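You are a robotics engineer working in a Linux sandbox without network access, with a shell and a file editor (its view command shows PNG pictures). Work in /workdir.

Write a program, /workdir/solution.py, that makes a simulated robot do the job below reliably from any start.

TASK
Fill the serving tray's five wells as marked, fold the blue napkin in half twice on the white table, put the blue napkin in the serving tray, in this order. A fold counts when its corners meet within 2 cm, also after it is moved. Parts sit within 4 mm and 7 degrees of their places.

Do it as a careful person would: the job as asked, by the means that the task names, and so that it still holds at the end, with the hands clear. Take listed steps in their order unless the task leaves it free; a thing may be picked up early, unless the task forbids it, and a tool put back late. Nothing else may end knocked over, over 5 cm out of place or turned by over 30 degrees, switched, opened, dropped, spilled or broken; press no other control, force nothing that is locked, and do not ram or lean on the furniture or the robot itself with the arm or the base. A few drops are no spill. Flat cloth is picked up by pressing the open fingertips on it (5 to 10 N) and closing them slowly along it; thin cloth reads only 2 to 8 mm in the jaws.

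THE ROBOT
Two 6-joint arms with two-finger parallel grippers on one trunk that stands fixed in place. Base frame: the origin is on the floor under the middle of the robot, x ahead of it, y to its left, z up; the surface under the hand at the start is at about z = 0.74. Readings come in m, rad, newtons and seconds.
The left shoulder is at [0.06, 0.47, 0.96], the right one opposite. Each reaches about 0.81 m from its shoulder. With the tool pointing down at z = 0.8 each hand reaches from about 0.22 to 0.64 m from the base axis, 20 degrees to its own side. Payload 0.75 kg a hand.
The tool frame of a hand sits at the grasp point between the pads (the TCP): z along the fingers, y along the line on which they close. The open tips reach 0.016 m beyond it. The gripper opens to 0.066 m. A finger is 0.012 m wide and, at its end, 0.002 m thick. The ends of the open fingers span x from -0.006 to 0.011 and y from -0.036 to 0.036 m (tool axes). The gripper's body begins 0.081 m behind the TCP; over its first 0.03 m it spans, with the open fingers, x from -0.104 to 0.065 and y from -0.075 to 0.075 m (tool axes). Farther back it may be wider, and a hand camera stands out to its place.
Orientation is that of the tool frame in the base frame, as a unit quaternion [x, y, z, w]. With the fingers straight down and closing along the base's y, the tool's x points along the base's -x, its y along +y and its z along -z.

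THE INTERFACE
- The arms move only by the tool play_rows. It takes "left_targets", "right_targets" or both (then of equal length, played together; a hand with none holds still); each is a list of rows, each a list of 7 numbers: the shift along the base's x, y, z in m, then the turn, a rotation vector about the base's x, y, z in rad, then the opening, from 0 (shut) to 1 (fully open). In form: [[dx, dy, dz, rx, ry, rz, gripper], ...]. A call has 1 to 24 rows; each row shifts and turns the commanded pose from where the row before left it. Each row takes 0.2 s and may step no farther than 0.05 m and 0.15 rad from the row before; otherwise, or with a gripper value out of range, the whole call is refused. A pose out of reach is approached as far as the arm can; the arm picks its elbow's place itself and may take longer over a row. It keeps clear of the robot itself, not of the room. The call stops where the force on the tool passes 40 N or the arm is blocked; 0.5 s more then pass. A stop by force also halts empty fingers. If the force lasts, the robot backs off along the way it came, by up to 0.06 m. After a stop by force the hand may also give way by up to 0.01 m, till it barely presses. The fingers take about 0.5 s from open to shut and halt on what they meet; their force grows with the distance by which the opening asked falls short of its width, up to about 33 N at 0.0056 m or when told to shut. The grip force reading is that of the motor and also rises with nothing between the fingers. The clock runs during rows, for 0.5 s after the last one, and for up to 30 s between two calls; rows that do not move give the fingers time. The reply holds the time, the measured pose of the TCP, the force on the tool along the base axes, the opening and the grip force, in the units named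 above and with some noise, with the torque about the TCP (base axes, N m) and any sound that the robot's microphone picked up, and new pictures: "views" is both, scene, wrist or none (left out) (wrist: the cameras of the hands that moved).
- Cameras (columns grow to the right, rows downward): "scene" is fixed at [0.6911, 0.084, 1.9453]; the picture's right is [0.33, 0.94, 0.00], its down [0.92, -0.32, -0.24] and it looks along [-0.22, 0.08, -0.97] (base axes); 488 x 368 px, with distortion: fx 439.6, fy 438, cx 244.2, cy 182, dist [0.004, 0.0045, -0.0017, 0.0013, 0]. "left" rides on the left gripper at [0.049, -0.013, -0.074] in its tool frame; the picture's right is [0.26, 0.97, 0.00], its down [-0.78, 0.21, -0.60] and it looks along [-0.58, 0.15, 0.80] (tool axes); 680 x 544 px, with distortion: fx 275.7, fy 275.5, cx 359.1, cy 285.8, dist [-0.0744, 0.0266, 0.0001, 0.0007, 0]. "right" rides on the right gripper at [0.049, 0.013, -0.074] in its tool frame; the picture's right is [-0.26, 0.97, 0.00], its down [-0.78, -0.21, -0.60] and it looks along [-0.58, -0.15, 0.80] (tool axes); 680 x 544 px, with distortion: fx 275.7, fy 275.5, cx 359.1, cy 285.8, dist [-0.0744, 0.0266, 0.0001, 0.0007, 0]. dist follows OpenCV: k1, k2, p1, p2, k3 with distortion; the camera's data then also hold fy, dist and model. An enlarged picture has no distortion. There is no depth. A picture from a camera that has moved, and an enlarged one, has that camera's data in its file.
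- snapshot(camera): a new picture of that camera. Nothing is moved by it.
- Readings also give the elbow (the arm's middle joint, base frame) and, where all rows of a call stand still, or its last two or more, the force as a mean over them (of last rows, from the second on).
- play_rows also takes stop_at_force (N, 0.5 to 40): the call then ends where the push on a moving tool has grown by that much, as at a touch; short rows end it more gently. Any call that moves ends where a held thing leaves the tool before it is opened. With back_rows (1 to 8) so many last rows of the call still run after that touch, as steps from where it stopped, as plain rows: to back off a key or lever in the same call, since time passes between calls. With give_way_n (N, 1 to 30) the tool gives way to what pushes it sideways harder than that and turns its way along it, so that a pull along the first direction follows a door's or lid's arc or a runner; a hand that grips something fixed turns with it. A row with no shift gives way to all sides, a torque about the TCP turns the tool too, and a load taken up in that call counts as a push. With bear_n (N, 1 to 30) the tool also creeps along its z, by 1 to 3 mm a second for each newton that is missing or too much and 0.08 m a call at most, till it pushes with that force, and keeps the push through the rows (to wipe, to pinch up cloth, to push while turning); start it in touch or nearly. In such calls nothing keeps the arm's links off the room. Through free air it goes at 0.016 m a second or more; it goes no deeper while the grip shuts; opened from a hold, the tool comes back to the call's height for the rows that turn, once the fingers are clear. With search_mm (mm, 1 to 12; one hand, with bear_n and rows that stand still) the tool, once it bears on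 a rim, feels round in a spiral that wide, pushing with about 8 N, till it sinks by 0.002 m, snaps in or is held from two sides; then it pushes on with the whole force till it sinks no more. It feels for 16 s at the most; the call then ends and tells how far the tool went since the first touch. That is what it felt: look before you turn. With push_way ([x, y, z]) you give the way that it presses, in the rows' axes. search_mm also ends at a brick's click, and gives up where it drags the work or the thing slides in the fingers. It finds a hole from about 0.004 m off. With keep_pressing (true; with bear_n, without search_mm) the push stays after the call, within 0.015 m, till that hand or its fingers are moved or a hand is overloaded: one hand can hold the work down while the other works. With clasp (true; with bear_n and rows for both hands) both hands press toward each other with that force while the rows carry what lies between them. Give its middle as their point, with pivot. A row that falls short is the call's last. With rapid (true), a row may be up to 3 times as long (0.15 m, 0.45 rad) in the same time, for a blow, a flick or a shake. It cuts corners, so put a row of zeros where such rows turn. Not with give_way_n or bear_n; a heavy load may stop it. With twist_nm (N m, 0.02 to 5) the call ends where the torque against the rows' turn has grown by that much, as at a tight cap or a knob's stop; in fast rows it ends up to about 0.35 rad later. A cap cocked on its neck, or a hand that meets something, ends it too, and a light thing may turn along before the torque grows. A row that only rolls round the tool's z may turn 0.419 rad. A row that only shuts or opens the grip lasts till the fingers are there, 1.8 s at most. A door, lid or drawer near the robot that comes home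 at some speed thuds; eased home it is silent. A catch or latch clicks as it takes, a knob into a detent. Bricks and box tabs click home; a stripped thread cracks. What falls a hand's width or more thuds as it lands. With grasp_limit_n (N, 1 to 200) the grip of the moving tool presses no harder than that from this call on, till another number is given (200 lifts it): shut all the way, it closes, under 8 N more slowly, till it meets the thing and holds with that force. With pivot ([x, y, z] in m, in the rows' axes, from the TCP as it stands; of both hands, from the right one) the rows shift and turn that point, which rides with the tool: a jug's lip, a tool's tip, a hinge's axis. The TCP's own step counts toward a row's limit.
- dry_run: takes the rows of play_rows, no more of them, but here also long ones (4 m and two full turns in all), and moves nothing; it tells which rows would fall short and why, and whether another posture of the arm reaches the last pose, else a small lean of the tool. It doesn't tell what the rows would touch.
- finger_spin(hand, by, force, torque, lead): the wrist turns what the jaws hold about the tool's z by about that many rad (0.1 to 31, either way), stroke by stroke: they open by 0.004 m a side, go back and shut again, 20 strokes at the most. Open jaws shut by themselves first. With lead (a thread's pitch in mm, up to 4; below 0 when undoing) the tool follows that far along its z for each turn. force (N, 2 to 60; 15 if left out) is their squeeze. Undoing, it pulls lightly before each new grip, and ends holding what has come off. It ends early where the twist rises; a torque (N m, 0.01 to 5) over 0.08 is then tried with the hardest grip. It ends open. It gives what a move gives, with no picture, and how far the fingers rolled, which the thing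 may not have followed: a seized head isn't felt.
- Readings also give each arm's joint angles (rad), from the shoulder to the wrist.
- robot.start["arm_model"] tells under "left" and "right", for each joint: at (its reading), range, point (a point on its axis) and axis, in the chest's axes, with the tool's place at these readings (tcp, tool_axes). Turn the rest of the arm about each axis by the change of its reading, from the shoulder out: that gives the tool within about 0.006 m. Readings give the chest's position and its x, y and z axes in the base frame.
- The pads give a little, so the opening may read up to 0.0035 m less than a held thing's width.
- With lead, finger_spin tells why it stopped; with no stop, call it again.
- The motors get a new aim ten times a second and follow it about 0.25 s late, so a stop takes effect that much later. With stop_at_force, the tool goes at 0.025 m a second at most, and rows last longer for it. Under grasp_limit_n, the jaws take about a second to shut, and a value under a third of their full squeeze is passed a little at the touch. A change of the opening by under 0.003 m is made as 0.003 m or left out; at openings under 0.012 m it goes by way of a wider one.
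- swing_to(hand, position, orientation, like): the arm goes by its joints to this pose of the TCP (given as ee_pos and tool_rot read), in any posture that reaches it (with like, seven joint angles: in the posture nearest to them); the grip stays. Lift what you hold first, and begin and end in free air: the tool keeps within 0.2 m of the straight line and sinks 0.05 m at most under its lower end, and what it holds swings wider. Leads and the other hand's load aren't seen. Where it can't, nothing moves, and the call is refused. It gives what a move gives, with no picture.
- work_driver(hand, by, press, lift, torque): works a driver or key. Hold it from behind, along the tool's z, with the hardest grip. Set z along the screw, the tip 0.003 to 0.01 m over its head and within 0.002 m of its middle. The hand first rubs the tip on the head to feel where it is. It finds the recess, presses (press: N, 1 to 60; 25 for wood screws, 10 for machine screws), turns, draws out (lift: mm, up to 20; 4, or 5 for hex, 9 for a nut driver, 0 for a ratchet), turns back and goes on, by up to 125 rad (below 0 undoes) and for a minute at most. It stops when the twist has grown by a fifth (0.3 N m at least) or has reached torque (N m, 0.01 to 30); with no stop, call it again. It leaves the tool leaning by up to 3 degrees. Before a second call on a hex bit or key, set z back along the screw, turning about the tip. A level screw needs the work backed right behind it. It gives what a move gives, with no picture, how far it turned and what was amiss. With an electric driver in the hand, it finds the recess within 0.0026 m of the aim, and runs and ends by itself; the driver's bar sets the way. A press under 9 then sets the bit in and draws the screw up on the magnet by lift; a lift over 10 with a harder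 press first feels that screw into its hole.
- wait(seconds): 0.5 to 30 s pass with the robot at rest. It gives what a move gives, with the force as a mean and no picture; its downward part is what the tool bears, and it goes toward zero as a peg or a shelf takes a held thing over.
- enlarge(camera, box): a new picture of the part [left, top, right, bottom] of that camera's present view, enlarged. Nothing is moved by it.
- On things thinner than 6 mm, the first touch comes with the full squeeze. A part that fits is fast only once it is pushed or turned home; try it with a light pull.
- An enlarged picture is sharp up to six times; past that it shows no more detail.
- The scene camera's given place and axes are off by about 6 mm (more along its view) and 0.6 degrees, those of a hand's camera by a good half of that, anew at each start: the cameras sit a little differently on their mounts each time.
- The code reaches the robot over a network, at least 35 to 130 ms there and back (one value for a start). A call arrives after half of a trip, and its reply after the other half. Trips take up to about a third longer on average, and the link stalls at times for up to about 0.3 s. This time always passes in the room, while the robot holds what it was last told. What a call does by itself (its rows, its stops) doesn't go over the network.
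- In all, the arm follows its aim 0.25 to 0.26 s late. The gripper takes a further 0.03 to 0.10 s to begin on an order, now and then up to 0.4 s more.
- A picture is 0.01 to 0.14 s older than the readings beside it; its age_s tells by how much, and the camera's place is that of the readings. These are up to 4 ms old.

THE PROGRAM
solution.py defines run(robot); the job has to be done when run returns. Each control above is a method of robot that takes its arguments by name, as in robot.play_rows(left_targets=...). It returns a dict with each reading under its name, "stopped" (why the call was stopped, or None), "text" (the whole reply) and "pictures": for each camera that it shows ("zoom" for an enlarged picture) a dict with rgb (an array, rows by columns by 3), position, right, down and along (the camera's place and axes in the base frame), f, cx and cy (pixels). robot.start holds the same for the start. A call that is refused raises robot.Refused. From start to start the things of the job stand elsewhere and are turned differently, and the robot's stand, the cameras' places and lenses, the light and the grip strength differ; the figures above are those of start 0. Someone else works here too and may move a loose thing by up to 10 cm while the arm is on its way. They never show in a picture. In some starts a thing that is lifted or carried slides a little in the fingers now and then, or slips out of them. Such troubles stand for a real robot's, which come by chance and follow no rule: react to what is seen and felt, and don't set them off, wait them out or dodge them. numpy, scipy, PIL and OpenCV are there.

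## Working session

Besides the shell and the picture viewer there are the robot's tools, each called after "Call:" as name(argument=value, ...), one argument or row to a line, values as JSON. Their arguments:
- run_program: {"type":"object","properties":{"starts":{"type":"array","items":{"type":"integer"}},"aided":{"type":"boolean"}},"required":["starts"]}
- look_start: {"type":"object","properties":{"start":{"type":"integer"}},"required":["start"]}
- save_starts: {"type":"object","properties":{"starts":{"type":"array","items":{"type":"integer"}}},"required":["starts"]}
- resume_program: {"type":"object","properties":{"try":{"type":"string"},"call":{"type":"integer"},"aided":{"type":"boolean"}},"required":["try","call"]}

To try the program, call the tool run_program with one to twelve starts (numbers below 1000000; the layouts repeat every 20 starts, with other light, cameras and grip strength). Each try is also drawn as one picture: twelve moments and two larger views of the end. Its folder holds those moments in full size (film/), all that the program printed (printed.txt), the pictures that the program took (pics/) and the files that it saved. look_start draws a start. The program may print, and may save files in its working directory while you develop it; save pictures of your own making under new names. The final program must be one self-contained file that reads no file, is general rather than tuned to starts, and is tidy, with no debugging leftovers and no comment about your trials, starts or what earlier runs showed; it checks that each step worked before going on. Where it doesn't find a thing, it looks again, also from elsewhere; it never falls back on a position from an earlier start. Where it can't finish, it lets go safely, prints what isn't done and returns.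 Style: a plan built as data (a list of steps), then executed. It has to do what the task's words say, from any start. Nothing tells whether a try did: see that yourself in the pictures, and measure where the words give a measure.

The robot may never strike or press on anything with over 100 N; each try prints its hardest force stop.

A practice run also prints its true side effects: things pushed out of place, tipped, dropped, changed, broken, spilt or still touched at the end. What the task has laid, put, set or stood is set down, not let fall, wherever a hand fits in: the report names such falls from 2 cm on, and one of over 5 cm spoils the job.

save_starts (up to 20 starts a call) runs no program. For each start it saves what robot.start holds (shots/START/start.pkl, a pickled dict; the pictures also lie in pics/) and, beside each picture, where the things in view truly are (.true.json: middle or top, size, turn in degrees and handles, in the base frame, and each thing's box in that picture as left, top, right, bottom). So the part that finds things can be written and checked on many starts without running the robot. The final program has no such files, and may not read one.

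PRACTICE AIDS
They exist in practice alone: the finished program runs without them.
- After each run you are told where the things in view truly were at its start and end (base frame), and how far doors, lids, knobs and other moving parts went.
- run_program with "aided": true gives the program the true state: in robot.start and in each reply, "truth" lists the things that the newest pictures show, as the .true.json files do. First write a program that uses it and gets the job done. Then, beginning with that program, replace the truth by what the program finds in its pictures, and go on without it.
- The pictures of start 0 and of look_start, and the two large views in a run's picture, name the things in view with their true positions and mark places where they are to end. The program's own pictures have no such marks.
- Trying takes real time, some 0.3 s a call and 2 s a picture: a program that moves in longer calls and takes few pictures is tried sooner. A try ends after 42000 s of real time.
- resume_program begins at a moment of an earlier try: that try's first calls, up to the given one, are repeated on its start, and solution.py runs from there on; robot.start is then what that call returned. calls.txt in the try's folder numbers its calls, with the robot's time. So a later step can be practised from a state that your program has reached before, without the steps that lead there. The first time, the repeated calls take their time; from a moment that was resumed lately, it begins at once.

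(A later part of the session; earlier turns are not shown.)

```bash
cd /workdir && cat dev/base.py dev/scoop.py
```

```text
PARK = {"left": pose([0.24, 0.56, 1.0], pointing_down(0.0)), "right": pose([0.24, -0.50, 1.0], pointing_down(0.0))}
DOWN = [0, 0, -1]
def table_points(low=(0.24, -0.34), high=(0.72, 0.24)):
    return grid([low[0], high[0]], [low[1], high[1]], [TABLE_Z])
def park(body, arms, yaw=0.0):
    body.move({a: [a.leaning(raised(a.tool @ pose([0, 0, -0.03]), max(0, 0.90 - a.tool[2, 3])), spare=0.015), pose(PARK[a.name][:3, 3], pointing_down(yaw * (1 if a.name == "right" else -1)))] for a in arms}, step=0.049)
def look(body, tag, height=CLOTH_Z, points=None):
    c = Cloth(body.scene_view(table_points() if points is None else points), height); nap(tag)
    f, sides = c.box(); note("seen", 1e3 * f[:2, 3], np.degrees(heading(f[:3, 0])).round(1), 1e3 * sides, round(c.share, 3), len(c.squares)); return c
class Grip:
    def __init__(s, tool, opening, inward=None, sweep=0.0, tilt=(0, 0), hover=0.012):
        s.tool, s.opening, s.inward, s.sweep, s.tilt, s.hover = tool, opening, np.zeros(3) if inward is None else inward, sweep, np.radians(tilt), hover
    def at(s, share):
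        """pose when the fingers have come this share of their way"""
        angle = s.tilt[0] + share * (s.tilt[1] - s.tilt[0])
        return nudged(s.tool, np.r_[s.inward * s.sweep * share * s.opening / 2, angle * np.cross(s.inward, UP)], apply(s.tool, TIP))
def pinch(body, cloth, grips, force, tilt=0.9, via=None, lift=0.04, rows=11):
    body.move({a: (via or {}).get(a, []) + [a.leaning(raised(g.at(0), 0.08), g.tool[:3, 1], 0.004)] for a, g in grips.items()}, {a: g.opening for a, g in grips.items()}, rest=1, views="wrist")
    for a in grips: a.take_bearings(body.hand_view(a), lambda eye: cloth.edges)
    goals = {}
    for a, g in grips.items():
        t = g.at(0); out = level(a.bearing(t[:3, 3]))
        goals[a] = nudged(t, np.r_[UP * g.hover - (0.0015 + 0.00045 * force) * out, np.radians(tilt) * np.cross(UP, out)], apply(t, TIP))
    body.settle(goals, within=(0.0015, 0.006), tries=3)
    body.grip({a: g.opening for a, g in grips.items()}, rows=10, bear_n=force, push_way=DOWN, views="wrist")
    for a, g in grips.items():
        t = g.at(0); e = gap(t, a.tool); note("pressed", a.name, 1e3 * e[:3], np.degrees(e[3:]))
    ways, widths = {}, {}
    for a, g in grips.items():
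        widths[a] = list(np.linspace(g.opening, 0.013, rows + 1)[1:]) + [0.0] * 4
        ways[a] = [nudged(a.aim, gap(g.at(0), g.at(1 - w / g.opening))) @ pose([0.001 * ((i + 1) % 2), 0, 0]) for i, w in enumerate(widths[a])]
    body.play(ways, widths, bear_n=force, push_way=DOWN, views="wrist")
    for a, g in grips.items():
        e = gap(g.at(1), a.tool); note("closed", a.name, 1e3 * e[:3], np.degrees(e[3:]), "WIDTH", round(a.width * 1e3, 1))
    nap("closed")
    body.move({a: raised(a.tool, lift) for a in grips}, step=0.02, rest=1, views="wrist")
    for a in grips: a.aim = a.reading
    return all(a.width > 0.0012 for a in grips)
def carry(body, spots, origin, end, length, roll, extra=0.03, over=0.0, ratio=1.18, release=0.02, taut=0.0, hook=None, rolling=False, ridge=0.022):
    rel = {a: inverse(origin) @ t for a, t in spots.items()}
    rel = {a: pose(t[:3, 3] + [0, np.sign(t[1, 3]) * taut / 2, 0], t) for a, t in rel.items()}
    def at(frame): return {a: a.leaning(frame @ rel[a], frame[:3, 1] if rolling else None, spare=0.012) for a in spots}
    def go(frames, step, **k):
        poses = [at(f) for f in frames]; body.move({a: [p[a] for p in poses] for a in spots}, step=step, **k)
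    def back(d, h, r=0.0): return end @ pose([-d, 0, h], turn([0, r, 0]))
    run = ratio * length + extra; high = length + 0.02 + over
    top = raised(pose(origin[:3, 3] + [-0.02, 0, 0], origin), high); start = back(run, high, roll / 2)
    go([between(origin, top, 0.5), top] + [between(top, start, k / 4) for k in range(1, 5)], 0.025, rest=2, views="both"); nap("hanging")
    if hook: hook()
    down = [back(run, length + 0.02, roll / 2)] * (over > 0)
    go(down + [back((run + extra) / 2, length / 2 + 0.017, roll * 0.75), back(extra, 0.014, roll), back(0, 0.004, roll)], 0.018, rest=1)
    for a in spots: a.aim = a.reading
    go([back(0, 0.012, roll)], 0.02, rest=1, views="both"); nap("laid")
    for a in spots: a.aim = a.reading
    body.grip({a: release for a in spots})
    go([back(-ridge, 0.018, roll / 2), back(-ridge - 0.008, 0.05), back(-0.02, 0.1)], 0.015, views="wrist")
def run(robot):
    try: trial(robot)
    except Trouble as t: say("TROUBLE", t)
    except Exception:
        import traceback; say("CRASH", traceback.format_exc())
        if LOG is None: raise
def corners(): return np.array(TRUTH["blue napkin"]["own_corners"]) * 1e3
def worst(tag):
    if not TRUTH: return 0
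    c = corners(); w = np.linalg.norm(c[:, None] - c, axis=2).max(); say("WORST", tag, round(w), (c - c.mean(0)).round().astype(int)[:, :2].tolist()); return w
def fold1(body, end, opening=0.047, taut=0.0, yaw1=0.0, away=False, extra=0.03, twist=0.0, bias=0.0, left_opening=0.047, left_shift=0.0):
    L, R = body.left, body.right
    park(body, (L, R), 0.8); c = look(body, "start"); w = Weave(c); map_truth(c)
    pts = {a: apply(w.frame, w.at(bias + side * twist + left_shift * (side > 0), side * (HALF_SIDE - 0.018))) for a, side in ((L, 1), (R, -1))}
    across = heading(pts[R] - pts[L]); spots = {}
    for a, yaw in ((L, across), (R, across + np.pi)):
        t = tip_at(pts[a], pointing_down(yaw)); spots[a] = a.leaning(t, t[:3, 1], 0.012)
    if not pinch(body, c, {a: Grip(t, left_opening if a is L else opening) for a, t in spots.items()}, 4): raise Trouble("FAILED pinch 1")
    carry(body, spots, flat((pts[L] + pts[R]) / 2, across - np.pi / 2 + np.pi * away), flat(np.add(end, (L.shift + R.shift)[:2] / 2), np.pi + yaw1 + np.pi * away), 0.181 - opening / 2, np.radians(15), taut=taut, extra=extra)
    return w

SEEN = [np.eye(3)[:2]]
def corner_of(outline, frame, signs, reach=0.035):
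    local = apply(inverse(frame), outline)[:, :2] * signs
    near = local[np.linalg.norm(local - local[local.sum(1).argmax()], axis=1) < reach]
    return apply(frame, np.r_[near.max(0) * signs, 0])
def map_truth(c):
    if not TRUTH: return
    f = c.box()[0]; seen = np.array([corner_of(c.outline, f, np.array(s), 0.01)[:2] for s in ((-1, 1), (-1, -1), (1, -1), (1, 1))])
    SEEN[0] = cv2.estimateAffinePartial2D(corners()[:, :2] / 1e3, seen, method=cv2.LMEDS)[0]
    note("truth map residual", 1e3 * (seen_corners()[:, :2] - seen).ravel())
def seen_corners():
    c = corners() / 1e3; return np.c_[np.c_[c[:, :2], np.ones(4)] @ SEEN[0].T, c[:, 2]]
HAND_BOXES = np.array([[[-0.026, -0.076, -0.098], [0.026, 0.076, -0.068]], [[-0.106, -0.023, -0.135], [-0.03, 0.023, -0.092]], [[0.02, -0.03, -0.088], [0.066, 0.03, -0.062]],
                       [[-0.03, -0.03, -0.23], [0.03, 0.03, -0.098]], [[-0.027, -0.06, -0.068], [0.027, 0.06, -0.04]]])
HAND_POINTS = np.concatenate([grid(*np.linspace(low, high, 5).T) for low, high in HAND_BOXES])
def clearance(one, other):
    p = apply(inverse(one) @ other, HAND_POINTS)[:, None]
    return np.linalg.norm(np.maximum(np.maximum(HAND_BOXES[:, 0] - p, p - HAND_BOXES[:, 1]), 0), axis=2).min()
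def keep(name, view):
    pickle.dump({k: (v.astype(np.uint8) if k == "rgb" else v) for k, v in view.__dict__.items() if k != "_blurred"}, open(f"{name}.pkl", "wb"))
def caught(grip_arm, which):
    tip = apply(grip_arm.tool, TIP); c = seen_corners()[which]
    note("corners from the tip", (1e3 * (c - tip)).round().astype(int).tolist(), "width", round(1e3 * grip_arm.width, 1))
    return bool((c[:, 2] > tip[2] - 0.028).all() and (np.linalg.norm(c - tip, axis=1) < 0.05).all())
def approach(body, nears, goals):
    """comes to the goals without turning back, making up for the lag seen on the way"""
    body.move(nears, step=0.02, rest=1)
    ways = {}
    for a, goal in goals.items():
        lag = gap(a.reading, a.aim); note("lag", a.name, 1e3 * lag[:3], np.degrees(lag[3:]))
        ways[a] = straight(a.aim, nudged(a.reading_for(goal), lag), 0.012); ways[a] += ways[a][-1:]
    body.play(ways, views="wrist")
    for a, goal in goals.items(): e = gap(goal, a.tool); note("arrived", a.name, 1e3 * e[:3], np.degrees(e[3:]))
def dustpan(arm, tip, way, lean, opening):
    """rear fingertip at tip; the fingers lean so that they point along the heading way"""
    ahead = level(way); tilt = turn(np.cross(ahead, UP) * lean)
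    return tip_at(tip + tilt @ ahead * opening / 2, tilt @ pointing_down(way - np.pi / 2))
def rear_tip(arm, tool=None, width=None):
    tool = arm.tool if tool is None else tool
    return apply(tool, TIP + [0, -(arm.width if width is None else width) / 2, 0])
def border(outline, point, outward, width=0.008):
    """the outline's outermost place on the line through point along outward"""
    offsets = outline - point; near = abs(offsets @ np.cross(UP, outward)) < width; reach = offsets[near] @ outward
    return point + outward * np.median(reach[reach > reach.max() - 0.006])
def end_frame(outline, along, length=0.11):
    """frame at the far corner of the end that along points to: y along, x across"""
    for _ in range(2):
        part = outline[outline @ along > (outline @ along).max() - length]
        box = cv2.boxPoints(cv2.minAreaRect(part[:, :2].astype(np.float32))); along = level(heading(along) + wrap(4 * (heading(box[1] - box[0]) - heading(along))) / 4)
    return along
def state(tag, arm, goal, axes):
    say("AT", tag, "tip off", 1e3 * axes @ (rear_tip(arm) - goal), "corners", (1e3 * (seen_corners() - rear_tip(arm) * [1, 1, 0] - UP * TABLE_Z) @ axes.T).round().astype(int).tolist(), "top", TRUTH["blue napkin"]["top_z"], "w", round(1e3 * arm.width, 1))
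def glide(body, arm, tools, step, opening=None, force=None):
    coarse = [arm.aim] + body.route(arm, tools, step); angles = np.array([arm.angles_for(t) for t in coarse]); way = []
    for a, b, change in zip(coarse, coarse[1:], abs(np.diff(angles, axis=0)).max(1)):
        count = int(min(5, change // 0.22 + 1)); way += [between(a, b, (i + 1) / count) for i in range(count)]
    way += way[-1:]
    if force: way[-1] = way[-1] @ pose([0.001, 0, 0])
    body.play({arm: way}, None if opening is None else {arm: opening}, views="wrist", **(dict(bear_n=force, push_way=DOWN) if force else {}))
class Hold:
    """a flat grip on the napkin's end: spot is the cloth's point at the fingertips, as it lay"""
    def __init__(s, arm, spot, across, inward, angle):
        s.arm, s.spot, s.across, s.inward = arm, spot, across, inward
        s.flat = dustpan(arm, spot, heading(across) + arm.hand * angle, np.pi / 2, 0)
    def at(s, point, flip, inward=None):
        """the tool with its tips at the point and the held edge turned up by flip"""
        yaw = 0 if inward is None else heading(inward) - heading(s.inward)
        return tip_at(point, turn(UP * yaw) @ turn(np.cross(UP, s.inward) * np.radians(flip)) @ s.flat[:3, :3])
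def scoop(body, arm, c, v, via):
    frame, sides = c.box(); across, inward = frame[:3, 0], frame[:3, 1] * arm.hand; axes = np.array([across, inward, UP]); lean, w = np.radians(v["lean"]), v["opening"]
    middle = frame[:3, 3]; nose = border(c.outline, middle, -across); side = border(c.outline, nose + 0.02 * across, -inward)
    nose = border(c.outline, side + inward * v["entry"], -across)
    far = (c.outline[(c.outline - side) @ inward < 0.05] - nose) @ across; width = far.max(); note("nose", 1e3 * nose, "side", 1e3 * side, "width", 1e3 * width)
    def way(angle): return heading(across) + arm.hand * np.radians(angle)
    first = way(v["first"]); ahead = level(way(v["first"] / 2)); start = nose - 0.014 * ahead
    body.move({arm: via}, {arm: w}); body.swing(arm, arm.reading_for(dustpan(arm, nose + 0.03 * across + UP * 0.11, way(v["first"] + 14 * (arm.hand < 0)), lean, w), -1), -1)
    body.move({arm: dustpan(arm, nose + 0.02 * across + UP * 0.07, way(v["first"] + 8 * (arm.hand < 0)), lean, w)}, rest=1, views="wrist")
    arm.take_bearings(body.hand_view(arm), lambda eye: c.edges)
    for h, back in ((0.028, 0.008), (0.010, 0.0)):
        glide(body, arm, [dustpan(arm, start - back * ahead + UP * h, first, lean, w)], 0.02); state("hover", arm, start, axes); arm.aim = arm.reading
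    body.grip({arm: w}, rows=7, bear_n=v["force"], push_way=DOWN, views="wrist"); state("down", arm, start, axes)
    floor = rear_tip(arm)[2]
    def low(p, lift=0.0): return p * [1, 1, 0] + UP * (floor + lift)
    under = nose + v["under"] * ahead
    glide(body, arm, [dustpan(arm, low(under, v["dip"]), first, lean, w)], v["step"]); state("in", arm, under, axes)
    def along(a): return border(c.outline, nose + a * across, -inward, 0.012) + inward * (v["depth"] + v["hidden"] * a / 0.18)
    turned = way(v["plough"])
    glide(body, arm, [dustpan(arm, low(under + s * (along(0.045) - under), v["dip"] + s * v["rise"]), first + s * (turned - first), lean, w) for s in np.linspace(0, 1, 11)[1:]], 0.01); state("turned", arm, along(0.045), axes)
    stops = np.linspace(0.045, width - v["from"], 5)[1:]
    glide(body, arm, [dustpan(arm, low(along(a), v["dip"] + v["rise"]), turned, lean, w) for a in stops], v["slide"]); state("slid", arm, along(stops[-1]), axes)
    grip = v["grip"]
    while grip > v["plough"] and arm.span(dustpan(arm, low(along(stops[-1]), 0.008), way(grip), np.radians(47), 0)) > LONGEST_SPAN - 0.006: grip -= 5
    if grip != v["plough"]:
        note("grip", grip); glide(body, arm, [dustpan(arm, low(along(stops[-1]), v["dip"] + v["rise"]), turned + s * (way(grip) - turned), lean, w) for s in np.linspace(0, 1, 1 + abs(grip - v["plough"]) // 4)[1:]], 0.01); turned = way(grip)
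        state("round", arm, along(stops[-1]), axes)
    arm.aim = arm.reading
    spot = rear_tip(arm); widths = list(np.linspace(w, 0.013, 5)[1:]) + [0.0] * 3; shares = [0.3, 0.55, 0.8, 1, 1, 1, 1]
    tools = [dustpan(arm, spot + UP * max(0.002, floor + 0.009 - spot[2]) * s, turned, lean + s * (np.radians(47) - lean), x) for s, x in zip(shares, widths)]
    body.play({arm: [arm.reading_for(t) @ pose([0.001 * (i % 2), 0, 0]) for i, t in enumerate(tools)]}, {arm: widths}, views="wrist"); state("shut", arm, spot, axes)
    return Hold(arm, rear_tip(arm) * [1, 1, 0] + UP * TABLE_Z, across, inward, np.radians(grip))
def lift(body, hold, which):
    arm = hold.arm; bearing = arm.bearing(hold.spot); now = heading(arm.tool[:3, 2])
    slack, lean, back = (0.3, 52, 0.0) if arm.hand > 0 else (0.05, 63, 0.012)
    glide(body, arm, [dustpan(arm, hold.spot + UP * 0.048 - back * level(bearing), bearing + np.clip(wrap(now - bearing), -slack, slack), np.radians(lean), 0)], 0.02); good = held(arm, which)
    up = arm.leaning(dustpan(arm, hold.spot + UP * 0.10 - 0.01 * hold.inward - back * level(bearing), bearing, np.radians(20), 0), spare=0.015)
    if not body.bend(arm, up, 1, views="wrist"): raise Trouble("wrist not back")
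    return good and held(arm, which)
def let_go(body, arm, outward, opening=0.046):
    widths = [0.014, 0.025, 0.036, opening]
    body.play({arm: [nudged(arm.aim, np.r_[outward * (x / 2 + 0.003), 0, 0, 0]) for x in widths]}, {arm: widths}, views="wrist"); nap("opened")
    body.move({arm: [arm.leaning(raised(arm.tool, h), spare=0.004) for h in (0.03, 0.08)]}, step=0.02, views="wrist")
def spread(tag, along):
    c = seen_corners() * 1e3; w = np.linalg.norm(c[:, None] - c, axis=2).max(); axes = np.array([along, np.cross(along, UP), UP])
    say("SPREAD", tag, round(w), ((c - c.mean(0) * [1, 1, 0] - [0, 0, 740]) @ axes.T).round().astype(int).tolist()); return w
def held(arm, which):
    c = seen_corners()[which]; say("HELD", (1e3 * (apply(inverse(arm.tool), c) - TIP)).round().astype(int).tolist(), "w", round(1e3 * arm.width, 1))
    return arm.width > 0.0008 and (np.linalg.norm(c - rear_tip(arm), axis=1) < 0.11).all() and (c[:, 2] > TABLE_Z + 0.01).all()
def fold2(body, v):
    R = body.right
    for attempt in range(2):
        park(body, (body.left, R) if attempt == 0 else (R,), 0.0); c = look(body, "fold1", TABLE_Z + 0.0035, table_points((0.26, -0.32), (0.6, 0.18))); before = seen_corners(); strip = c; spread("fold1", c.box()[0][:3, 1])
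        hold = scoop(body, R, c, v, [pose([0.38, -0.26, 0.92], pointing_down(-0.8))]); spot, across, along = hold.spot, hold.across, hold.inward
        offset = before[[1, 2]].mean(0) - spot; e, d = offset @ across, -offset @ along; note("corner across, depth", 1e3 * e, 1e3 * d)
        def at(s, h, flip): return R.leaning(hold.at(spot + along * s + UP * h, flip, along), spare=0.018)
        if lift(body, hold, [1, 2]): break
        body.move({R: [at(-0.03, 0.06, 80), at(-0.05, 0.012, 70)]}, step=0.02); let_go(body, R, -along); v = {**v, **v["retry"]}
    else: raise Trouble("no flat grip")
    body.move({R: [at(-0.02, 0.16, 75), at(-0.03, 0.205, 80)]}, step=0.025, rest=1, views="wrist"); held(R, [1, 2])
    body.move({R: [at(0.03, 0.185, 85), at(0.07, 0.155, 90)]}, step=0.025, rest=1, views="both")
    c = look(body, "drawn", TABLE_Z + 0.0035, table_points((0.26, -0.32), (0.6, 0.18))); along = end_frame(c.outline, along); across = np.cross(along, UP); note("heading", np.degrees(heading(along)))
    def goal(): return (seen_corners()[[0, 3]].mean(0) - (e + v["aside"]) * across - (d + v["extra"]) * along) * [1, 1, 0] + UP * TABLE_Z
    spot = goal(); note("goal", 1e3 * spot)
    body.move({R: [at(-0.075, 0.12, 90), at(-0.03, 0.065, (90 + v["last"]) / 2), at(-0.012, 0.035, v["last"])]}, step=0.018, rest=1, views="both"); spread("low", along); R.aim = R.reading; spot = goal()
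    body.move({R: at(0, 0.009, v["last"])}, step=0.01, rest=2, views="both"); R.aim = R.reading; state("laid", R, spot, np.array([across, along, UP])); spread("laid", along)
    let_go(body, R, along); park(body, (R,), 0.0)
    c = look(body, "fold2", TABLE_Z + 0.012, table_points((0.26, -0.32), (0.6, 0.1))); spread("fold2", along); return strip, c
def transport(body, c, v):
    L = body.left
    for attempt in range(2):
        hold = scoop(body, L, c, v, [pose([0.38, 0.08, 0.94], pointing_down(-2.4))]); spot, inward = hold.spot, hold.inward; spread("shut", -inward)
        def at(s, h, flip, side=0.0): return L.leaning(hold.at(spot + (inward + side * np.cross(UP, inward)) * s + UP * h, flip, inward), spare=0.008)
        if lift(body, hold, [0, 1, 2, 3]): break
        body.move({L: [at(-0.02, 0.06, 80), at(-0.04, 0.012, 70)]}, step=0.02); let_go(body, L, -inward); park(body, (L,), 0.0); v = {**v, **v["retry"]}
        c = look(body, "again", TABLE_Z + 0.006, table_points((0.26, -0.32), (0.6, 0.1))); spread("again", -inward)
    else: raise Trouble("no flat grip on four")
    body.move({L: [at(0.0, 0.2, 80), at(0.0, 0.27, 90)]}, step=0.03, rest=1, views="both"); held(L, [0, 1, 2, 3])
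    spot, inward = np.array([0.345, 0.09, TABLE_Z]) + L.shift * [1, 1, 0], level(np.radians(-25)); k = -v["skew"]
    body.move({L: at(0.19, 0.26, 90, k)}, step=0.03, rest=1, views="both"); body.scene_view(table_points((0.3, -0.2), (0.6, 0.2)))
    body.move({L: [at(0.18, 0.2, 90, k), at(0.1, 0.1, 80, k), at(0.025, 0.024, 70, k), at(0, 0.012, 70)]}, step=0.018, rest=1, views="both"); L.aim = L.reading; spread("laid", -inward)
    let_go(body, L, -inward); park(body, (L,), 0.0)
    look(body, "moved", TABLE_Z + 0.006, table_points((0.26, -0.2), (0.6, 0.2))); spread("moved", -inward)
```

```bash
cd /workdir && cat dev/optb.py dev/ear2.py dev/e13.py src/c_cloth_see.py src/z_dev.py
```

```text
def pan(tip, way, lean, opening):
    return dustpan(None, tip, way, np.radians(lean), opening)

def first_fold(body, v):
    """hangs the napkin by the middles of its side edges and lays it down doubled; the left hand ends with its lower finger under it"""
    L, R = body.left, body.right
    park(body, (L, R), 0.8); c = look(body, "start"); w = Weave(c); map_truth(c)
    pts = {L: apply(w.frame, w.at(0, HALF_SIDE - v["inset"])), R: apply(w.frame, w.at(0, 0.018 - HALF_SIDE))}
    across = heading(pts[R] - pts[L]); spots = {}
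    for a, yaw in ((L, across), (R, across + np.pi)):
        t = tip_at(pts[a], pointing_down(yaw, np.radians(v["beta"]) * (a is L))); spots[a] = a.leaning(t, t[:3, 1], 0.012)
    if not pinch(body, c, {a: Grip(t, 0.047) for a, t in spots.items()}, 4): raise Trouble("FAILED pinch 1")
    origin = flat((pts[L] + pts[R]) / 2, across - np.pi / 2); half = np.linalg.norm(pts[L] - pts[R]) / 2
    end = flat(np.add((v["x"], v["y"] - half), (L.shift + R.shift)[:2] / 2), np.pi)
    length, roll, extra = 0.1575, np.radians(15), 0.03
    rel = {a: inverse(origin) @ t for a, t in spots.items()}
    def at(frame): return {a: a.leaning(frame @ rel[a], None, spare=0.012) for a in spots}
    def back(d, h, r=0.0): return end @ pose([-d, 0, h], turn([0, r, 0]))
    run = 1.18 * length + extra; high = length + 0.02
    top = raised(pose(origin[:3, 3] + [-0.02, 0, 0], origin), high); start = back(run, high, roll / 2)
    poses = [at(f) for f in [between(origin, top, 0.5), top] + [between(top, start, k / 4) for k in range(1, 5)]]
    body.move({a: [p[a] for p in poses] for a in spots}, step=0.025, rest=2); nap("hanging")
    frames = [start]
    for f in (back((run + extra) / 2, length / 2 + 0.017, roll * 0.75), back(extra, 0.014, roll), back(0, 0.004, roll)): frames += straight(frames[-1], f, 0.018)
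    first = np.radians(v["first"]); frames = frames[1:]; tips = np.array([apply(at(f)[L], TIP) for f in frames]); cross = v["cross"]
    last = L.reading_for(pan(tips[-1], first, 44, 0), -1); wrist = L.angles_for(last, -1)[3:]
    errors = apply(L.aim, TIP) - apply(at(start)[L], TIP), apply(last, TIP) - tips[-1]
    tips = tips + np.linspace(*errors, len(tips)); rights = [R.reading_for(at(f)[R]) for f in frames]
    note("wrist", np.degrees(L.angles), "->", np.degrees(wrist))
    here = [apply(L.aim, TIP)] * (10 - cross)
    way = L.wrist_way(L.angles_for(L.aim), [wrist[0], 0.2, wrist[2]], here + list(tips[:cross]))
    body.play({L: way + way[-1:], R: [R.aim] * len(here) + rights[:cross]}, views="wrist"); note("wrist", np.degrees(L.angles))
    tip = apply(way[-1], TIP); angles = L.angles_for(way[-1], 1)
    over = L.wrist_way(angles, [wrist[0], -0.2, wrist[2]], [tip] * 2)[-1]
    body.swing(L, over, -1); note("wrist", np.degrees(L.angles), 1e3 * (apply(L.reading, TIP) - tip)); nap("swung")
    way = L.wrist_way(L.angles_for(over, -1), wrist, tips[cross:])
    body.play({L: way + way[-1:], R: rights[cross:]}, views="both"); note("wrist", np.degrees(L.angles)); nap("laid")
    if L.angles[4] > 0: raise Trouble("wrist did not bend over")
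    R.aim = R.reading; L.aim = L.reading
    def release():
        body.move({R: at(back(0, 0.012, roll))[R]}, step=0.02, rest=1); R.aim = R.reading; body.grip({R: 0.02})
        body.move({R: [at(f)[R] for f in (back(-0.022, 0.018, roll / 2), back(-0.03, 0.05), back(-0.02, 0.1))] + [pose([0.30, -0.40, 0.98], pointing_down(0.8))]}, step=0.025)
    if v["pin"] != "hold": release()
    return c, w, release

def slide(body, v, release):
    L, R = body.left, body.right; w, lean, first = v["opening"], v["lean"], np.radians(v["first"])
    c = look(body, "fold1", TABLE_Z + 0.0035, table_points((0.26, -0.36), (0.6, 0.14))); frame, sides = c.box(); across, inward = frame[:3, 0], -frame[:3, 1]; axes = np.array([across, inward, UP]); spread("fold1", inward)
    start = rear_tip(L); state("laid", L, start, axes)
    side = border(c.outline, frame[:3, 3] + 0.045 * across, -inward, 0.02); far = ((c.outline[(c.outline - side) @ inward < 0.05] - side) @ across).max()
    goal = side + (far - v["from"]) * across + v["depth"] * inward; note("side", 1e3 * side, "goal from start", 1e3 * axes @ (goal - start))
    if v["pin"] == "press":
        spot = side + 0.19 * inward + 0.0 * across; t = tip_at(spot, pointing_down(np.pi / 2 + heading(across))); t = R.leaning(t, t[:3, 1], 0.012)
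        body.move({R: [R.leaning(raised(t, 0.08)), raised(t, 0.016)]}, {R: 0.05}); R.aim = R.reading
        body.grip({R: 0.05}, rows=8, bear_n=3, push_way=DOWN, keep_pressing=True)
    ahead = level(first); low = start * [1, 1, 0] + UP * (TABLE_Z + 0.006) + v["advance"] * ahead
    widths = np.linspace(0.0, w, 6)[1:]
    tools = [pan(start + (low - start) * x / w, first, 44 + (lean - 44) * (x / w) ** 2, x) for x in widths]
    body.play({L: [L.reading_for(t) for t in tools + tools[-1:]]}, {L: [0.0] + list(np.maximum(widths, 0.013))}, views="wrist"); state("open", L, low, axes); L.aim = L.reading
    body.grip({L: w}, rows=6, bear_n=2, push_way=DOWN, views="wrist"); state("down", L, low, axes)
    here = rear_tip(L); floor = here[2]; plough = heading(across) - np.radians(v["plough"])
    def low(p): return p * [1, 1, 0] + UP * (floor + v["rise"])
    turned = here + 0.3 * (goal - here) + 0.7 * inward * ((goal - here) @ inward) * 0.5
    glide(body, L, [pan(low(here + s * (turned - here)), first + s * (plough - first), lean, w) for s in np.linspace(0, 1, 6)[1:]], v["slide"]); state("turned", L, turned, axes)
    glide(body, L, [pan(low(turned + s * (goal - turned)), plough, lean, w) for s in (0.5, 1)], v["slide"]); state("slid", L, goal, axes)
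    if v["grip"] != v["plough"]:
        more = np.radians(v["plough"] - v["grip"])
        glide(body, L, [pan(low(goal), plough + s * more, lean, w) for s in np.linspace(0, 1, 1 + abs(v["grip"] - v["plough"]) // 4)[1:]], 0.01); plough += more; state("round", L, goal, axes)
    L.aim = L.reading
    spot = rear_tip(L); widths = list(np.linspace(w, 0.013, 5)[1:]) + [0.0] * 3; shares = [0.3, 0.55, 0.8, 1, 1, 1, 1]
    tools = [pan(spot + UP * max(0.002, floor + 0.009 - spot[2]) * s, plough, lean + s * (47 - lean), x) for s, x in zip(shares, widths)]
    body.play({L: [L.reading_for(t) @ pose([0.001 * (i % 2), 0, 0]) for i, t in enumerate(tools)]}, {L: widths}, views="wrist"); state("shut", L, spot, axes)
    if v["pin"] == "hold": release()
    if v["pin"] == "press": body.move({R: [R.leaning(raised(R.tool, 0.09)), pose([0.30, -0.40, 0.98], pointing_down(0.8))]})
    return c, Hold(L, rear_tip(L) * [1, 1, 0] + UP * TABLE_Z, across, inward, np.radians(v["grip"]))

def flip(body, hold, v):
    L = body.left; spot, across, along = hold.spot, hold.across, hold.inward; before = seen_corners(); spread("shut", along)
    offset = before[[0, 3]].mean(0) - spot; e, d = offset @ across, -offset @ along; note("corner across, depth", 1e3 * e, 1e3 * d)
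    def at(s, h, flip): return L.leaning(hold.at(spot + along * s + UP * h, flip, along), spare=0.012)
    if not lift(body, hold, [0, 3]): raise Trouble("no flat grip")
    first = spot; spot = np.array([v["flip_x"], v["flip_y"], TABLE_Z]) + L.shift * [1, 1, 0]; mid = (first + spot) / 2
    body.move({L: [L.leaning(hold.at(mid + UP * 0.16, 75, along), spare=0.012), at(0, 0.205, 80)]}, step=0.025, rest=1, views="wrist"); held(L, [0, 3])
    body.move({L: [at(0.06, 0.185, 85), at(0.10, 0.155, 90)]}, step=0.025, rest=1, views="both")
    c = look(body, "drawn", TABLE_Z + 0.0035, table_points((0.24, -0.16), (0.6, 0.22))); along = end_frame(c.outline, along); across = np.cross(UP, along); note("heading", np.degrees(heading(along)))
    def goal(): return (seen_corners()[[1, 2]].mean(0) - (e + v["aside"]) * across - (d + v["extra"]) * along) * [1, 1, 0] + UP * TABLE_Z
    spot = goal(); note("goal", 1e3 * spot)
    body.move({L: [at(-0.075, 0.12, 90), at(-0.03, 0.065, 90), at(-0.012, 0.035, 90)]}, step=0.018, rest=1, views="both"); spread("low", along); L.aim = L.reading; spot = goal()
    body.move({L: at(0, 0.009, 90)}, step=0.01, rest=2, views="both"); L.aim = L.reading; state("laid", L, spot, np.array([across, along, UP])); spread("laid", along); note("lean", np.degrees(np.arccos(-L.tool[2, 2])))
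    widths = [0.014, 0.025, 0.036, 0.046]; outward = unit(L.tool[:3, 1] * np.sign(L.tool[:3, 1] @ along) * [1, 1, 0])
    tools = [L.leaning(nudged(L.tool, np.r_[outward * (x / 2 * v["follow"] + 0.003), 0, 0, 0]), spare=0.008) for x in widths]
    body.play({L: [L.reading_for(raised(t, x / 2 * abs(t[2, 1]))) for t, x in zip(tools, widths)]}, {L: widths}, views="wrist"); nap("opened")
    body.move({L: [L.leaning(raised(L.tool, h), spare=0.008) for h in (0.03, 0.08)]}, step=0.02, views="wrist"); park(body, (L,), 0.0)
    c = look(body, "fold2", TABLE_Z + 0.012, table_points((0.24, -0.14), (0.6, 0.22))); spread("fold2", along); return c
def find_ear(opened, weave, stack):
    """The frame of the turned-back corner: at its tip, x along its folded edge toward the closed corner; and how well it matches."""
    own = grid(np.arange(0.006, 0.13, 0.004), np.arange(0.004, 0.1, 0.004))
    own = own[own[:, 1] < 0.095 - 0.7 * own[:, 0]]
    pattern = opened.blueness_at(apply(weave.frame, weave.at(own[:, 1] + 0.003, HALF_SIDE - own[:, 0])))
    pattern = unit(pattern - pattern.mean())
    frame, sides = stack.box()
    root = apply(frame, [-sides[0] / 2, sides[1] / 2 - 0.008, 0])
    options = grid(np.radians(np.arange(30, 88, 1.0)), np.arange(0.156, 0.205, 0.003), np.radians(np.arange(-16, 16.1, 2)))
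    ways = heading(-frame[:3, 1]) + options[:, 0]
    tips = root[:2] + options[:, 1:2] * np.c_[np.cos(ways), np.sin(ways)]
    back = -np.c_[np.cos(ways + options[:, 2]), np.sin(ways + options[:, 2])]
    points = tips[:, None] + own[:, :1] * back[:, None] + own[:, 1:] * (back[:, ::-1] * [-1, 1])[:, None]
    seen = np.concatenate([stack.blueness_at(part) for part in np.array_split(points, 8)])
    scores = unit(seen - seen.mean(1, keepdims=True)) @ pattern
    best = scores.argmax(); note("ear", np.degrees(options[best, [0, 2]]), 1e3 * options[best, 1], round(scores[best], 2), round(scores[np.linalg.norm(tips - tips[best], axis=1) > 0.025].max(), 2))
    return flat(tips[best], heading(back[best])), root, scores[best]

def fix_ear(body, opened, weave, stack, v):
    L = body.left; frame, sides = stack.box(); across, along = frame[:3, 0], -frame[:3, 1]
    ear, root, score = find_ear(opened, weave, stack); inward = ear[:3, 1]; w = v["ear_opening"]; yaw = heading(-ear[:3, 0])
    if score < 0.6: raise Trouble("no ear seen")
    nose = apply(ear, [v["ear_from"], 0, 0]); first = nose + inward * (w / 2 - v["ear_out"]); last = nose + inward * v["ear_end"]
    def tool(point, yaw):
        t = tip_at(point, pointing_down(yaw)); return L.leaning(t, t[:3, 1], 0.012)
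    body.move({L: [pose([0.40, 0.25, 0.96], pointing_down(-0.3)), tool(first + UP * 0.09, yaw)]}, {L: w}, rest=1, views="wrist")
    L.take_bearings(body.hand_view(L), lambda eye: stack.edges); force = v["ear_force"]; axes = np.array([-ear[:3, 0], inward, UP])
    for attempt in range(2):
        approach(body, {L: [tool(first + UP * 0.055, yaw), tool(first + UP * 0.038, yaw)]}, {L: tool(first + UP * 0.018, yaw)}); L.aim = L.reading
        body.grip({L: w}, rows=7, bear_n=force, push_way=DOWN, views="wrist"); note("ear touched", 1e3 * axes @ (apply(L.tool, TIP) - first))
        widths = list(np.linspace(w, 0.013, 7)[1:]) + [0.0] * 3
        body.play({L: [nudged(L.aim, np.r_[(last - first + UP * v["ear_up"]) * (1 - x / w), 0, 0, 0]) @ pose([0.001 * (i % 2), 0, 0]) for i, x in enumerate(widths)]}, {L: widths}, views="wrist", **(dict(bear_n=force, push_way=DOWN) if v["ear_bear"] or attempt else {}))
        note("ear shut", 1e3 * axes @ (apply(L.tool, TIP) - last), round(1e3 * L.width, 1)); spread("ear shut", along); L.aim = L.reading
        body.move({L: tool(last + UP * 0.04 + 0.004 * inward, yaw)}, step=0.015, rest=1, views="both"); note("ear up", round(1e3 * L.width, 1)); spread("ear up", along)
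        if L.width > 0.001: break
        body.grip({L: w}); force += 1
    else: raise Trouble("ear not caught")
    near = border(stack.outline, root + 0.15 * along + 0.03 * across, -across); side = border(stack.outline, near + 0.02 * across, along)
    goal = side - (v["ear_from"] + 0.002) * along + (v["ear_in"] - 0.02) * across; apex = root + 0.008 * across + 0.004 * along
    ends = [(heading(p - apex), np.linalg.norm(p - apex)) for p in (last, goal)]; note("ear arc", np.degrees([e[0] for e in ends]), 1e3 * np.array([e[1] for e in ends]))
    def arc(s, h):
        angle, radius = np.array(ends[0]) + s * np.subtract(ends[1], ends[0])
        return tool(apex + level(angle) * np.sqrt(radius ** 2 - (h - 0.02) ** 2) + UP * h, yaw + s * (heading(along) - yaw))
    H = v["ear_high"]
    body.move({L: [arc(0.15, 0.6 * H + 0.02), arc(0.33, H), arc(0.5, H)]}, step=0.02, views="both")
    body.move({L: [arc(0.67, 0.95 * H), arc(0.85, 0.5 * H + 0.018), arc(0.96, 0.026), arc(1, 0.02)]}, step=0.015, rest=1, views="both"); L.aim = L.reading
    note("ear laid", 1e3 * (apply(L.tool, TIP) - goal) @ np.array([along, across, UP]).T); spread("ear laid", along)
    let_go(body, L, -across, 0.036); park(body, (L,), 0.0)
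    c = look(body, "square", TABLE_Z + 0.008, table_points((0.24, -0.14), (0.6, 0.22))); spread("square", along); return c
STARTS = [1, 2, 3, 5, 7, 8, 9, 10, 11, 12, 15, 19]
def trial(robot):
    s = start_number(); body = Body(Spy(robot)); k = STARTS.index(s)
    v = {"inset": (0.024, 0.030)[k % 2], "beta": (0, 15)[k % 4 == 3], "x": 0.364, "y": 0.045, "first": -42, "cross": (0, 6)[k // 3 % 2], "pin": ("none", "hold", "none")[k % 3],
         "opening": 0.055, "lean": 57, "from": 0.045, "depth": (0.021, 0.025)[k % 2], "advance": (0.004, 0.004, 0.012)[k % 3], "plough": 50, "grip": (62, 74)[k // 6], "rise": (0.001, 0.005)[k // 2 % 2], "slide": 0.008,
         "flip_x": 0.47, "flip_y": 0.148, "aside": 0.003, "extra": -0.009, "follow": 1.0,
         "ear_opening": 0.040, "ear_from": 0.024, "ear_force": 1.5, "ear_bear": k % 2, "ear_up": 0.0, **({"ear_out": 0.008, "ear_end": -0.004}, {"ear_out": 0.012, "ear_end": 0.008})[k // 2 % 2], "ear_high": 0.065, "ear_in": 0.012}
    say("VARIANT", v)
    opened, weave, release = first_fold(body, v)
    strip, hold = slide(body, v, release)
    c = flip(body, hold, v)
    fix_ear(body, opened, weave, c, v)


# ---------------------------------------------------------------- seeing the napkin

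CLOTH_Z = TABLE_Z + 0.0015
CHECK_LOOK = (0.85, 0.52, 0.17, 0.25)
CHECK_PITCH, STRIPE, CHECKS = 0.0603, 0.0133, 6
HALF_SIDE = CHECKS * CHECK_PITCH / 2
WORK_AREA = ((0.16, -0.42), (0.86, 0.62))


class Map:
    """A picture redrawn as seen from straight above, on a level plane; rows run along x and columns along y."""

    def __init__(self, view, low, high, height, cell=0.001):
        self.low, self.cell, self.height = np.array(low[:2], float), cell, height
        axes = [np.arange(a, b, cell) for a, b in zip(low[:2], high[:2])]
        self.points = grid(*axes, [height]).reshape(len(axes[0]), len(axes[1]), 3)
        pixels = view.project(self.points)
        self.seen = view.sees(pixels, 0)
        self.rgb = view.colour(pixels, 0.5) * self.seen[..., None]
        bright = self.rgb[self.seen] if self.seen.any() else np.ones((1, 3))
        self.white = np.median(bright[bright.min(1) >= np.percentile(bright.min(1), 85)], 0)
        self.shade = self.rgb / np.maximum(self.white, 1)

    def place(self, columns_rows):
        cells = np.asarray(columns_rows, float).reshape(-1, 2)[:, ::-1]
        return np.c_[self.low + cells * self.cell, np.full(len(cells), self.height)]

    def cells(self, points):
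        return ((np.asarray(points)[..., :2] - self.low) / self.cell)[..., ::-1]

    def blueness(self):
        red, _, blue = np.moveaxis(self.shade, -1, 0)
        return (blue - red) / (blue + red + 0.1)


def check_edges(plan):
    """The outlines of the napkin's dark squares."""
    dark = plan.blueness() > 0.27
    red = cv2.GaussianBlur(plan.shade[..., 0], (0, 0), 0.8)
    slope = np.stack(np.gradient(cv2.GaussianBlur(red, (0, 0), 1.2))[::-1], -1)
    edges = Edges()
    for outline in cv2.findContours(dark.astype(np.uint8), cv2.RETR_LIST, cv2.CHAIN_APPROX_NONE)[0]:
        if cv2.contourArea(outline) * plan.cell ** 2 < 4e-4:
            continue
        cells = outline[::8, 0].astype(np.float32)
        outward = unit(sample(slope, cells))
        offsets = np.arange(-4, 4.1, 0.25)
        rise = np.maximum(np.gradient(sample(red, cells[:, None] + outward[:, None] * offsets[:, None]), axis=1), 0)
        weights = np.maximum(rise - 0.5 * rise.max(1, keepdims=True), 0) + 1e-9
        cells = cells + outward * ((weights * offsets).sum(1) / weights.sum(1))[:, None]
        across = np.c_[outward[:, ::-1], np.zeros(len(cells))]
        edges += Edges(plan.place(cells), np.cross(UP, across), [CHECK_LOOK] * len(cells))[rise.sum(1) > 0.2]
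    return edges


def flat(point, yaw):
    """A frame on the table."""
    return pose([point[0], point[1], TABLE_Z], turn(UP * yaw))


def rigid_fit(points, places):
    """The level shift and turn that take the points closest to the places."""
    a, b = points - points.mean(0), places - places.mean(0)
    rotation = turn(UP * np.arctan2(np.cross(a, b)[:, 2].sum(), (a * b)[:, :2].sum()))
    return pose(places.mean(0) - rotation @ points.mean(0), rotation)


class Cloth:
    """What a picture shows of the napkin: its outline, the middles of its whole dark squares, and their edges."""

    def __init__(self, view, height=CLOTH_Z, area=WORK_AREA):
        self.plan = plan = Map(view, *area, height)
        self.blue = blue = cv2.GaussianBlur(plan.blueness(), (0, 0), 1.0) * (plan.shade[..., 2] > 0.3)
        cloth = cv2.morphologyEx((blue > 0.045).astype(np.uint8), cv2.MORPH_CLOSE, np.ones((5, 5)))
        labels, count = ndimage.label(cv2.morphologyEx(cloth, cv2.MORPH_OPEN, np.ones((3, 3))))
        darks = ndimage.sum(blue > 0.27, labels, np.arange(count + 1))
        if darks[1:].max(initial=0) * plan.cell ** 2 < 0.003:
            raise Trouble("the napkin is not in sight")
        mask = ndimage.binary_fill_holes(labels == 1 + darks[1:].argmax())
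        self.outline = plan.place(cv2.findContours(mask.astype(np.uint8), cv2.RETR_EXTERNAL, cv2.CHAIN_APPROX_NONE)[0][0])
        self.share = mask.sum() * plan.cell ** 2 / (2 * HALF_SIDE) ** 2
        self.edges = check_edges(plan)
        red = cv2.GaussianBlur(plan.shade[..., 0], (0, 0), 0.8)
        dark = mask & (red < (np.median(red[mask & (blue > 0.27)]) + np.median(red[mask & (blue < 0.2)])) / 2)
        dark = cv2.morphologyEx(dark.astype(np.uint8), cv2.MORPH_OPEN, np.ones((7, 7)))
        _, _, stats, middles = cv2.connectedComponentsWithStats(dark)
        sizes = stats[:, cv2.CC_STAT_AREA] * (plan.cell / (CHECK_PITCH - STRIPE)) ** 2
        self.squares = plan.place(middles[(sizes > 0.8) & (sizes < 1.25)])

    def box(self):
        """The frame of the smallest rectangle round the outline, turned by 45 degrees at most, and its sides."""
        corners = cv2.boxPoints(cv2.minAreaRect(self.outline[:, :2].astype(np.float32)))
        frame = flat(corners.mean(0), wrap(4 * heading(corners[1] - corners[0])) / 4)
        return frame, np.ptp(apply(inverse(frame), self.outline), axis=0)[:2]

    def blueness_at(self, points):
        return sample(self.blue, self.plan.cells(points))


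class Weave:
    """The napkin's own shape, taken while it lies open: where its threads run, in a frame at its middle."""

    def __init__(self, cloth):
        frame, _ = cloth.box()
        if len(cloth.squares) < 30:
            raise Trouble("the napkin is not seen lying open")
        local = apply(inverse(frame), cloth.squares)[:, :2]
        index = np.round((local - (local.min(0) + local.max(0)) / 2) / CHECK_PITCH - 0.5) + 0.5
        self.threads = np.c_[index * CHECK_PITCH, np.zeros(len(index))]
        for axis, way in enumerate(np.eye(3)[:2]):
            beyond = [cloth.squares[index[:, axis] * side > 2] + side * CHECK_PITCH / 2 * frame[:3, axis] for side in (-1, 1)]
            low, high = (np.median(cloth.blueness_at(points)) for points in beyond)
            self.threads += np.sign(low - high) * STRIPE / 2 * way
        self.frame = rigid_fit(self.threads, cloth.squares)
        self.squares = apply(inverse(self.frame), cloth.squares)
        nearness = self.nearness(self.threads)
        self.weights = np.linalg.solve(nearness + 0.01 * np.eye(len(nearness)), self.squares - self.threads)

    def nearness(self, threads):
        distances = np.linalg.norm(np.reshape(threads, (-1, 1, 3)) - self.threads, axis=2)
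        return np.exp(-0.5 * (distances / 0.08) ** 2)

    def at(self, along, across):
        """Where the point that far from the middle, counted along the threads, lies in the napkin's frame."""
        threads = np.stack(np.broadcast_arrays(along, across, 0.0), -1)
        return threads + (self.nearness(threads) @ self.weights).reshape(threads.shape)

    def top_layer(self, cloth, guess, uppermost):
        """The napkin's frame as it lies for the part that is uppermost (a test on thread places), from a guess."""
        own = self.squares[uppermost(self.threads)]
        for reach in (0.029, 0.015, 0.006):
            distances = np.linalg.norm(apply(guess, own)[:, None] - cloth.squares, axis=2)
            matched = distances.min(1, initial=1) < reach
            if matched.sum() < max(2, len(own) / 2):
                raise Trouble("the napkin's top layer does not lie flat")
            guess = rigid_fit(own[matched], cloth.squares[distances.argmin(1)[matched]])
        return guess


# ---- development aids
import time, os, pickle
np.set_printoptions(precision=1, suppress=True, linewidth=200)
T0 = time.time()
CALLS = [0]
TRUTH = {}
LOG = open("log.txt", "w") if "runs" in os.getcwd() else None
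def say(*a): print(*a, file=LOG, flush=True)
def note(*a): say("   ", *a)
def trace(body, reply, plans):
    odd = [l for l in reply["text"].split("\n") if not l.startswith(("left_", "right_", "chest", "t:")) and "joints allow" not in l]
    o = f'[{CALLS[0]}] t={reply["t"]:.1f} ({time.time()-T0:.0f})'
    for arm in plans: o += f' | {arm.name[0]} {1e3*arm.tool[:3,3]} F{arm.force} T{100*arm.torque} w{1e3*arm.width:.1f}'
    say(o, *odd, reply["stopped"] or "")
class Spy:
    def __init__(s, robot):
        s._r = robot; s.start = robot.start; s.Refused = robot.Refused; s.log = [("start", {}, robot.start)]; s._see(robot.start)
    def _see(s, r):
        seen = set()
        for t in r.get("truth") or []:
            if t["name"] not in seen: TRUTH[t["name"]] = t; seen.add(t["name"])
    def __getattr__(s, name):
        def call(**k):
            r = getattr(s._r, name)(**k); CALLS[0] += 1; s._see(r)
            if LOG: pickle.dump((name, k, {a: b for a, b in r.items() if a != "pictures"}), open("calls.pkl", "ab"))
            return r
        return call
def nap(tag=""):
    t = TRUTH.get("blue napkin")
    if t is None: return
    c = np.array(t["own_corners"]); d = lambda i, j: round(1e3 * np.linalg.norm(c[i] - c[j]))
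    say("    NAPKIN", tag, (1e3 * c).round().astype(int).tolist(), t["top_z"], t["lies_open"], "d03 d12 d01 d23 d02 d13", d(0, 3), d(1, 2), d(0, 1), d(2, 3), d(0, 2), d(1, 3)); return c
def start_number():
    import re
    return int(re.search(r"start(\d+)", os.getcwd()).group(1))
```

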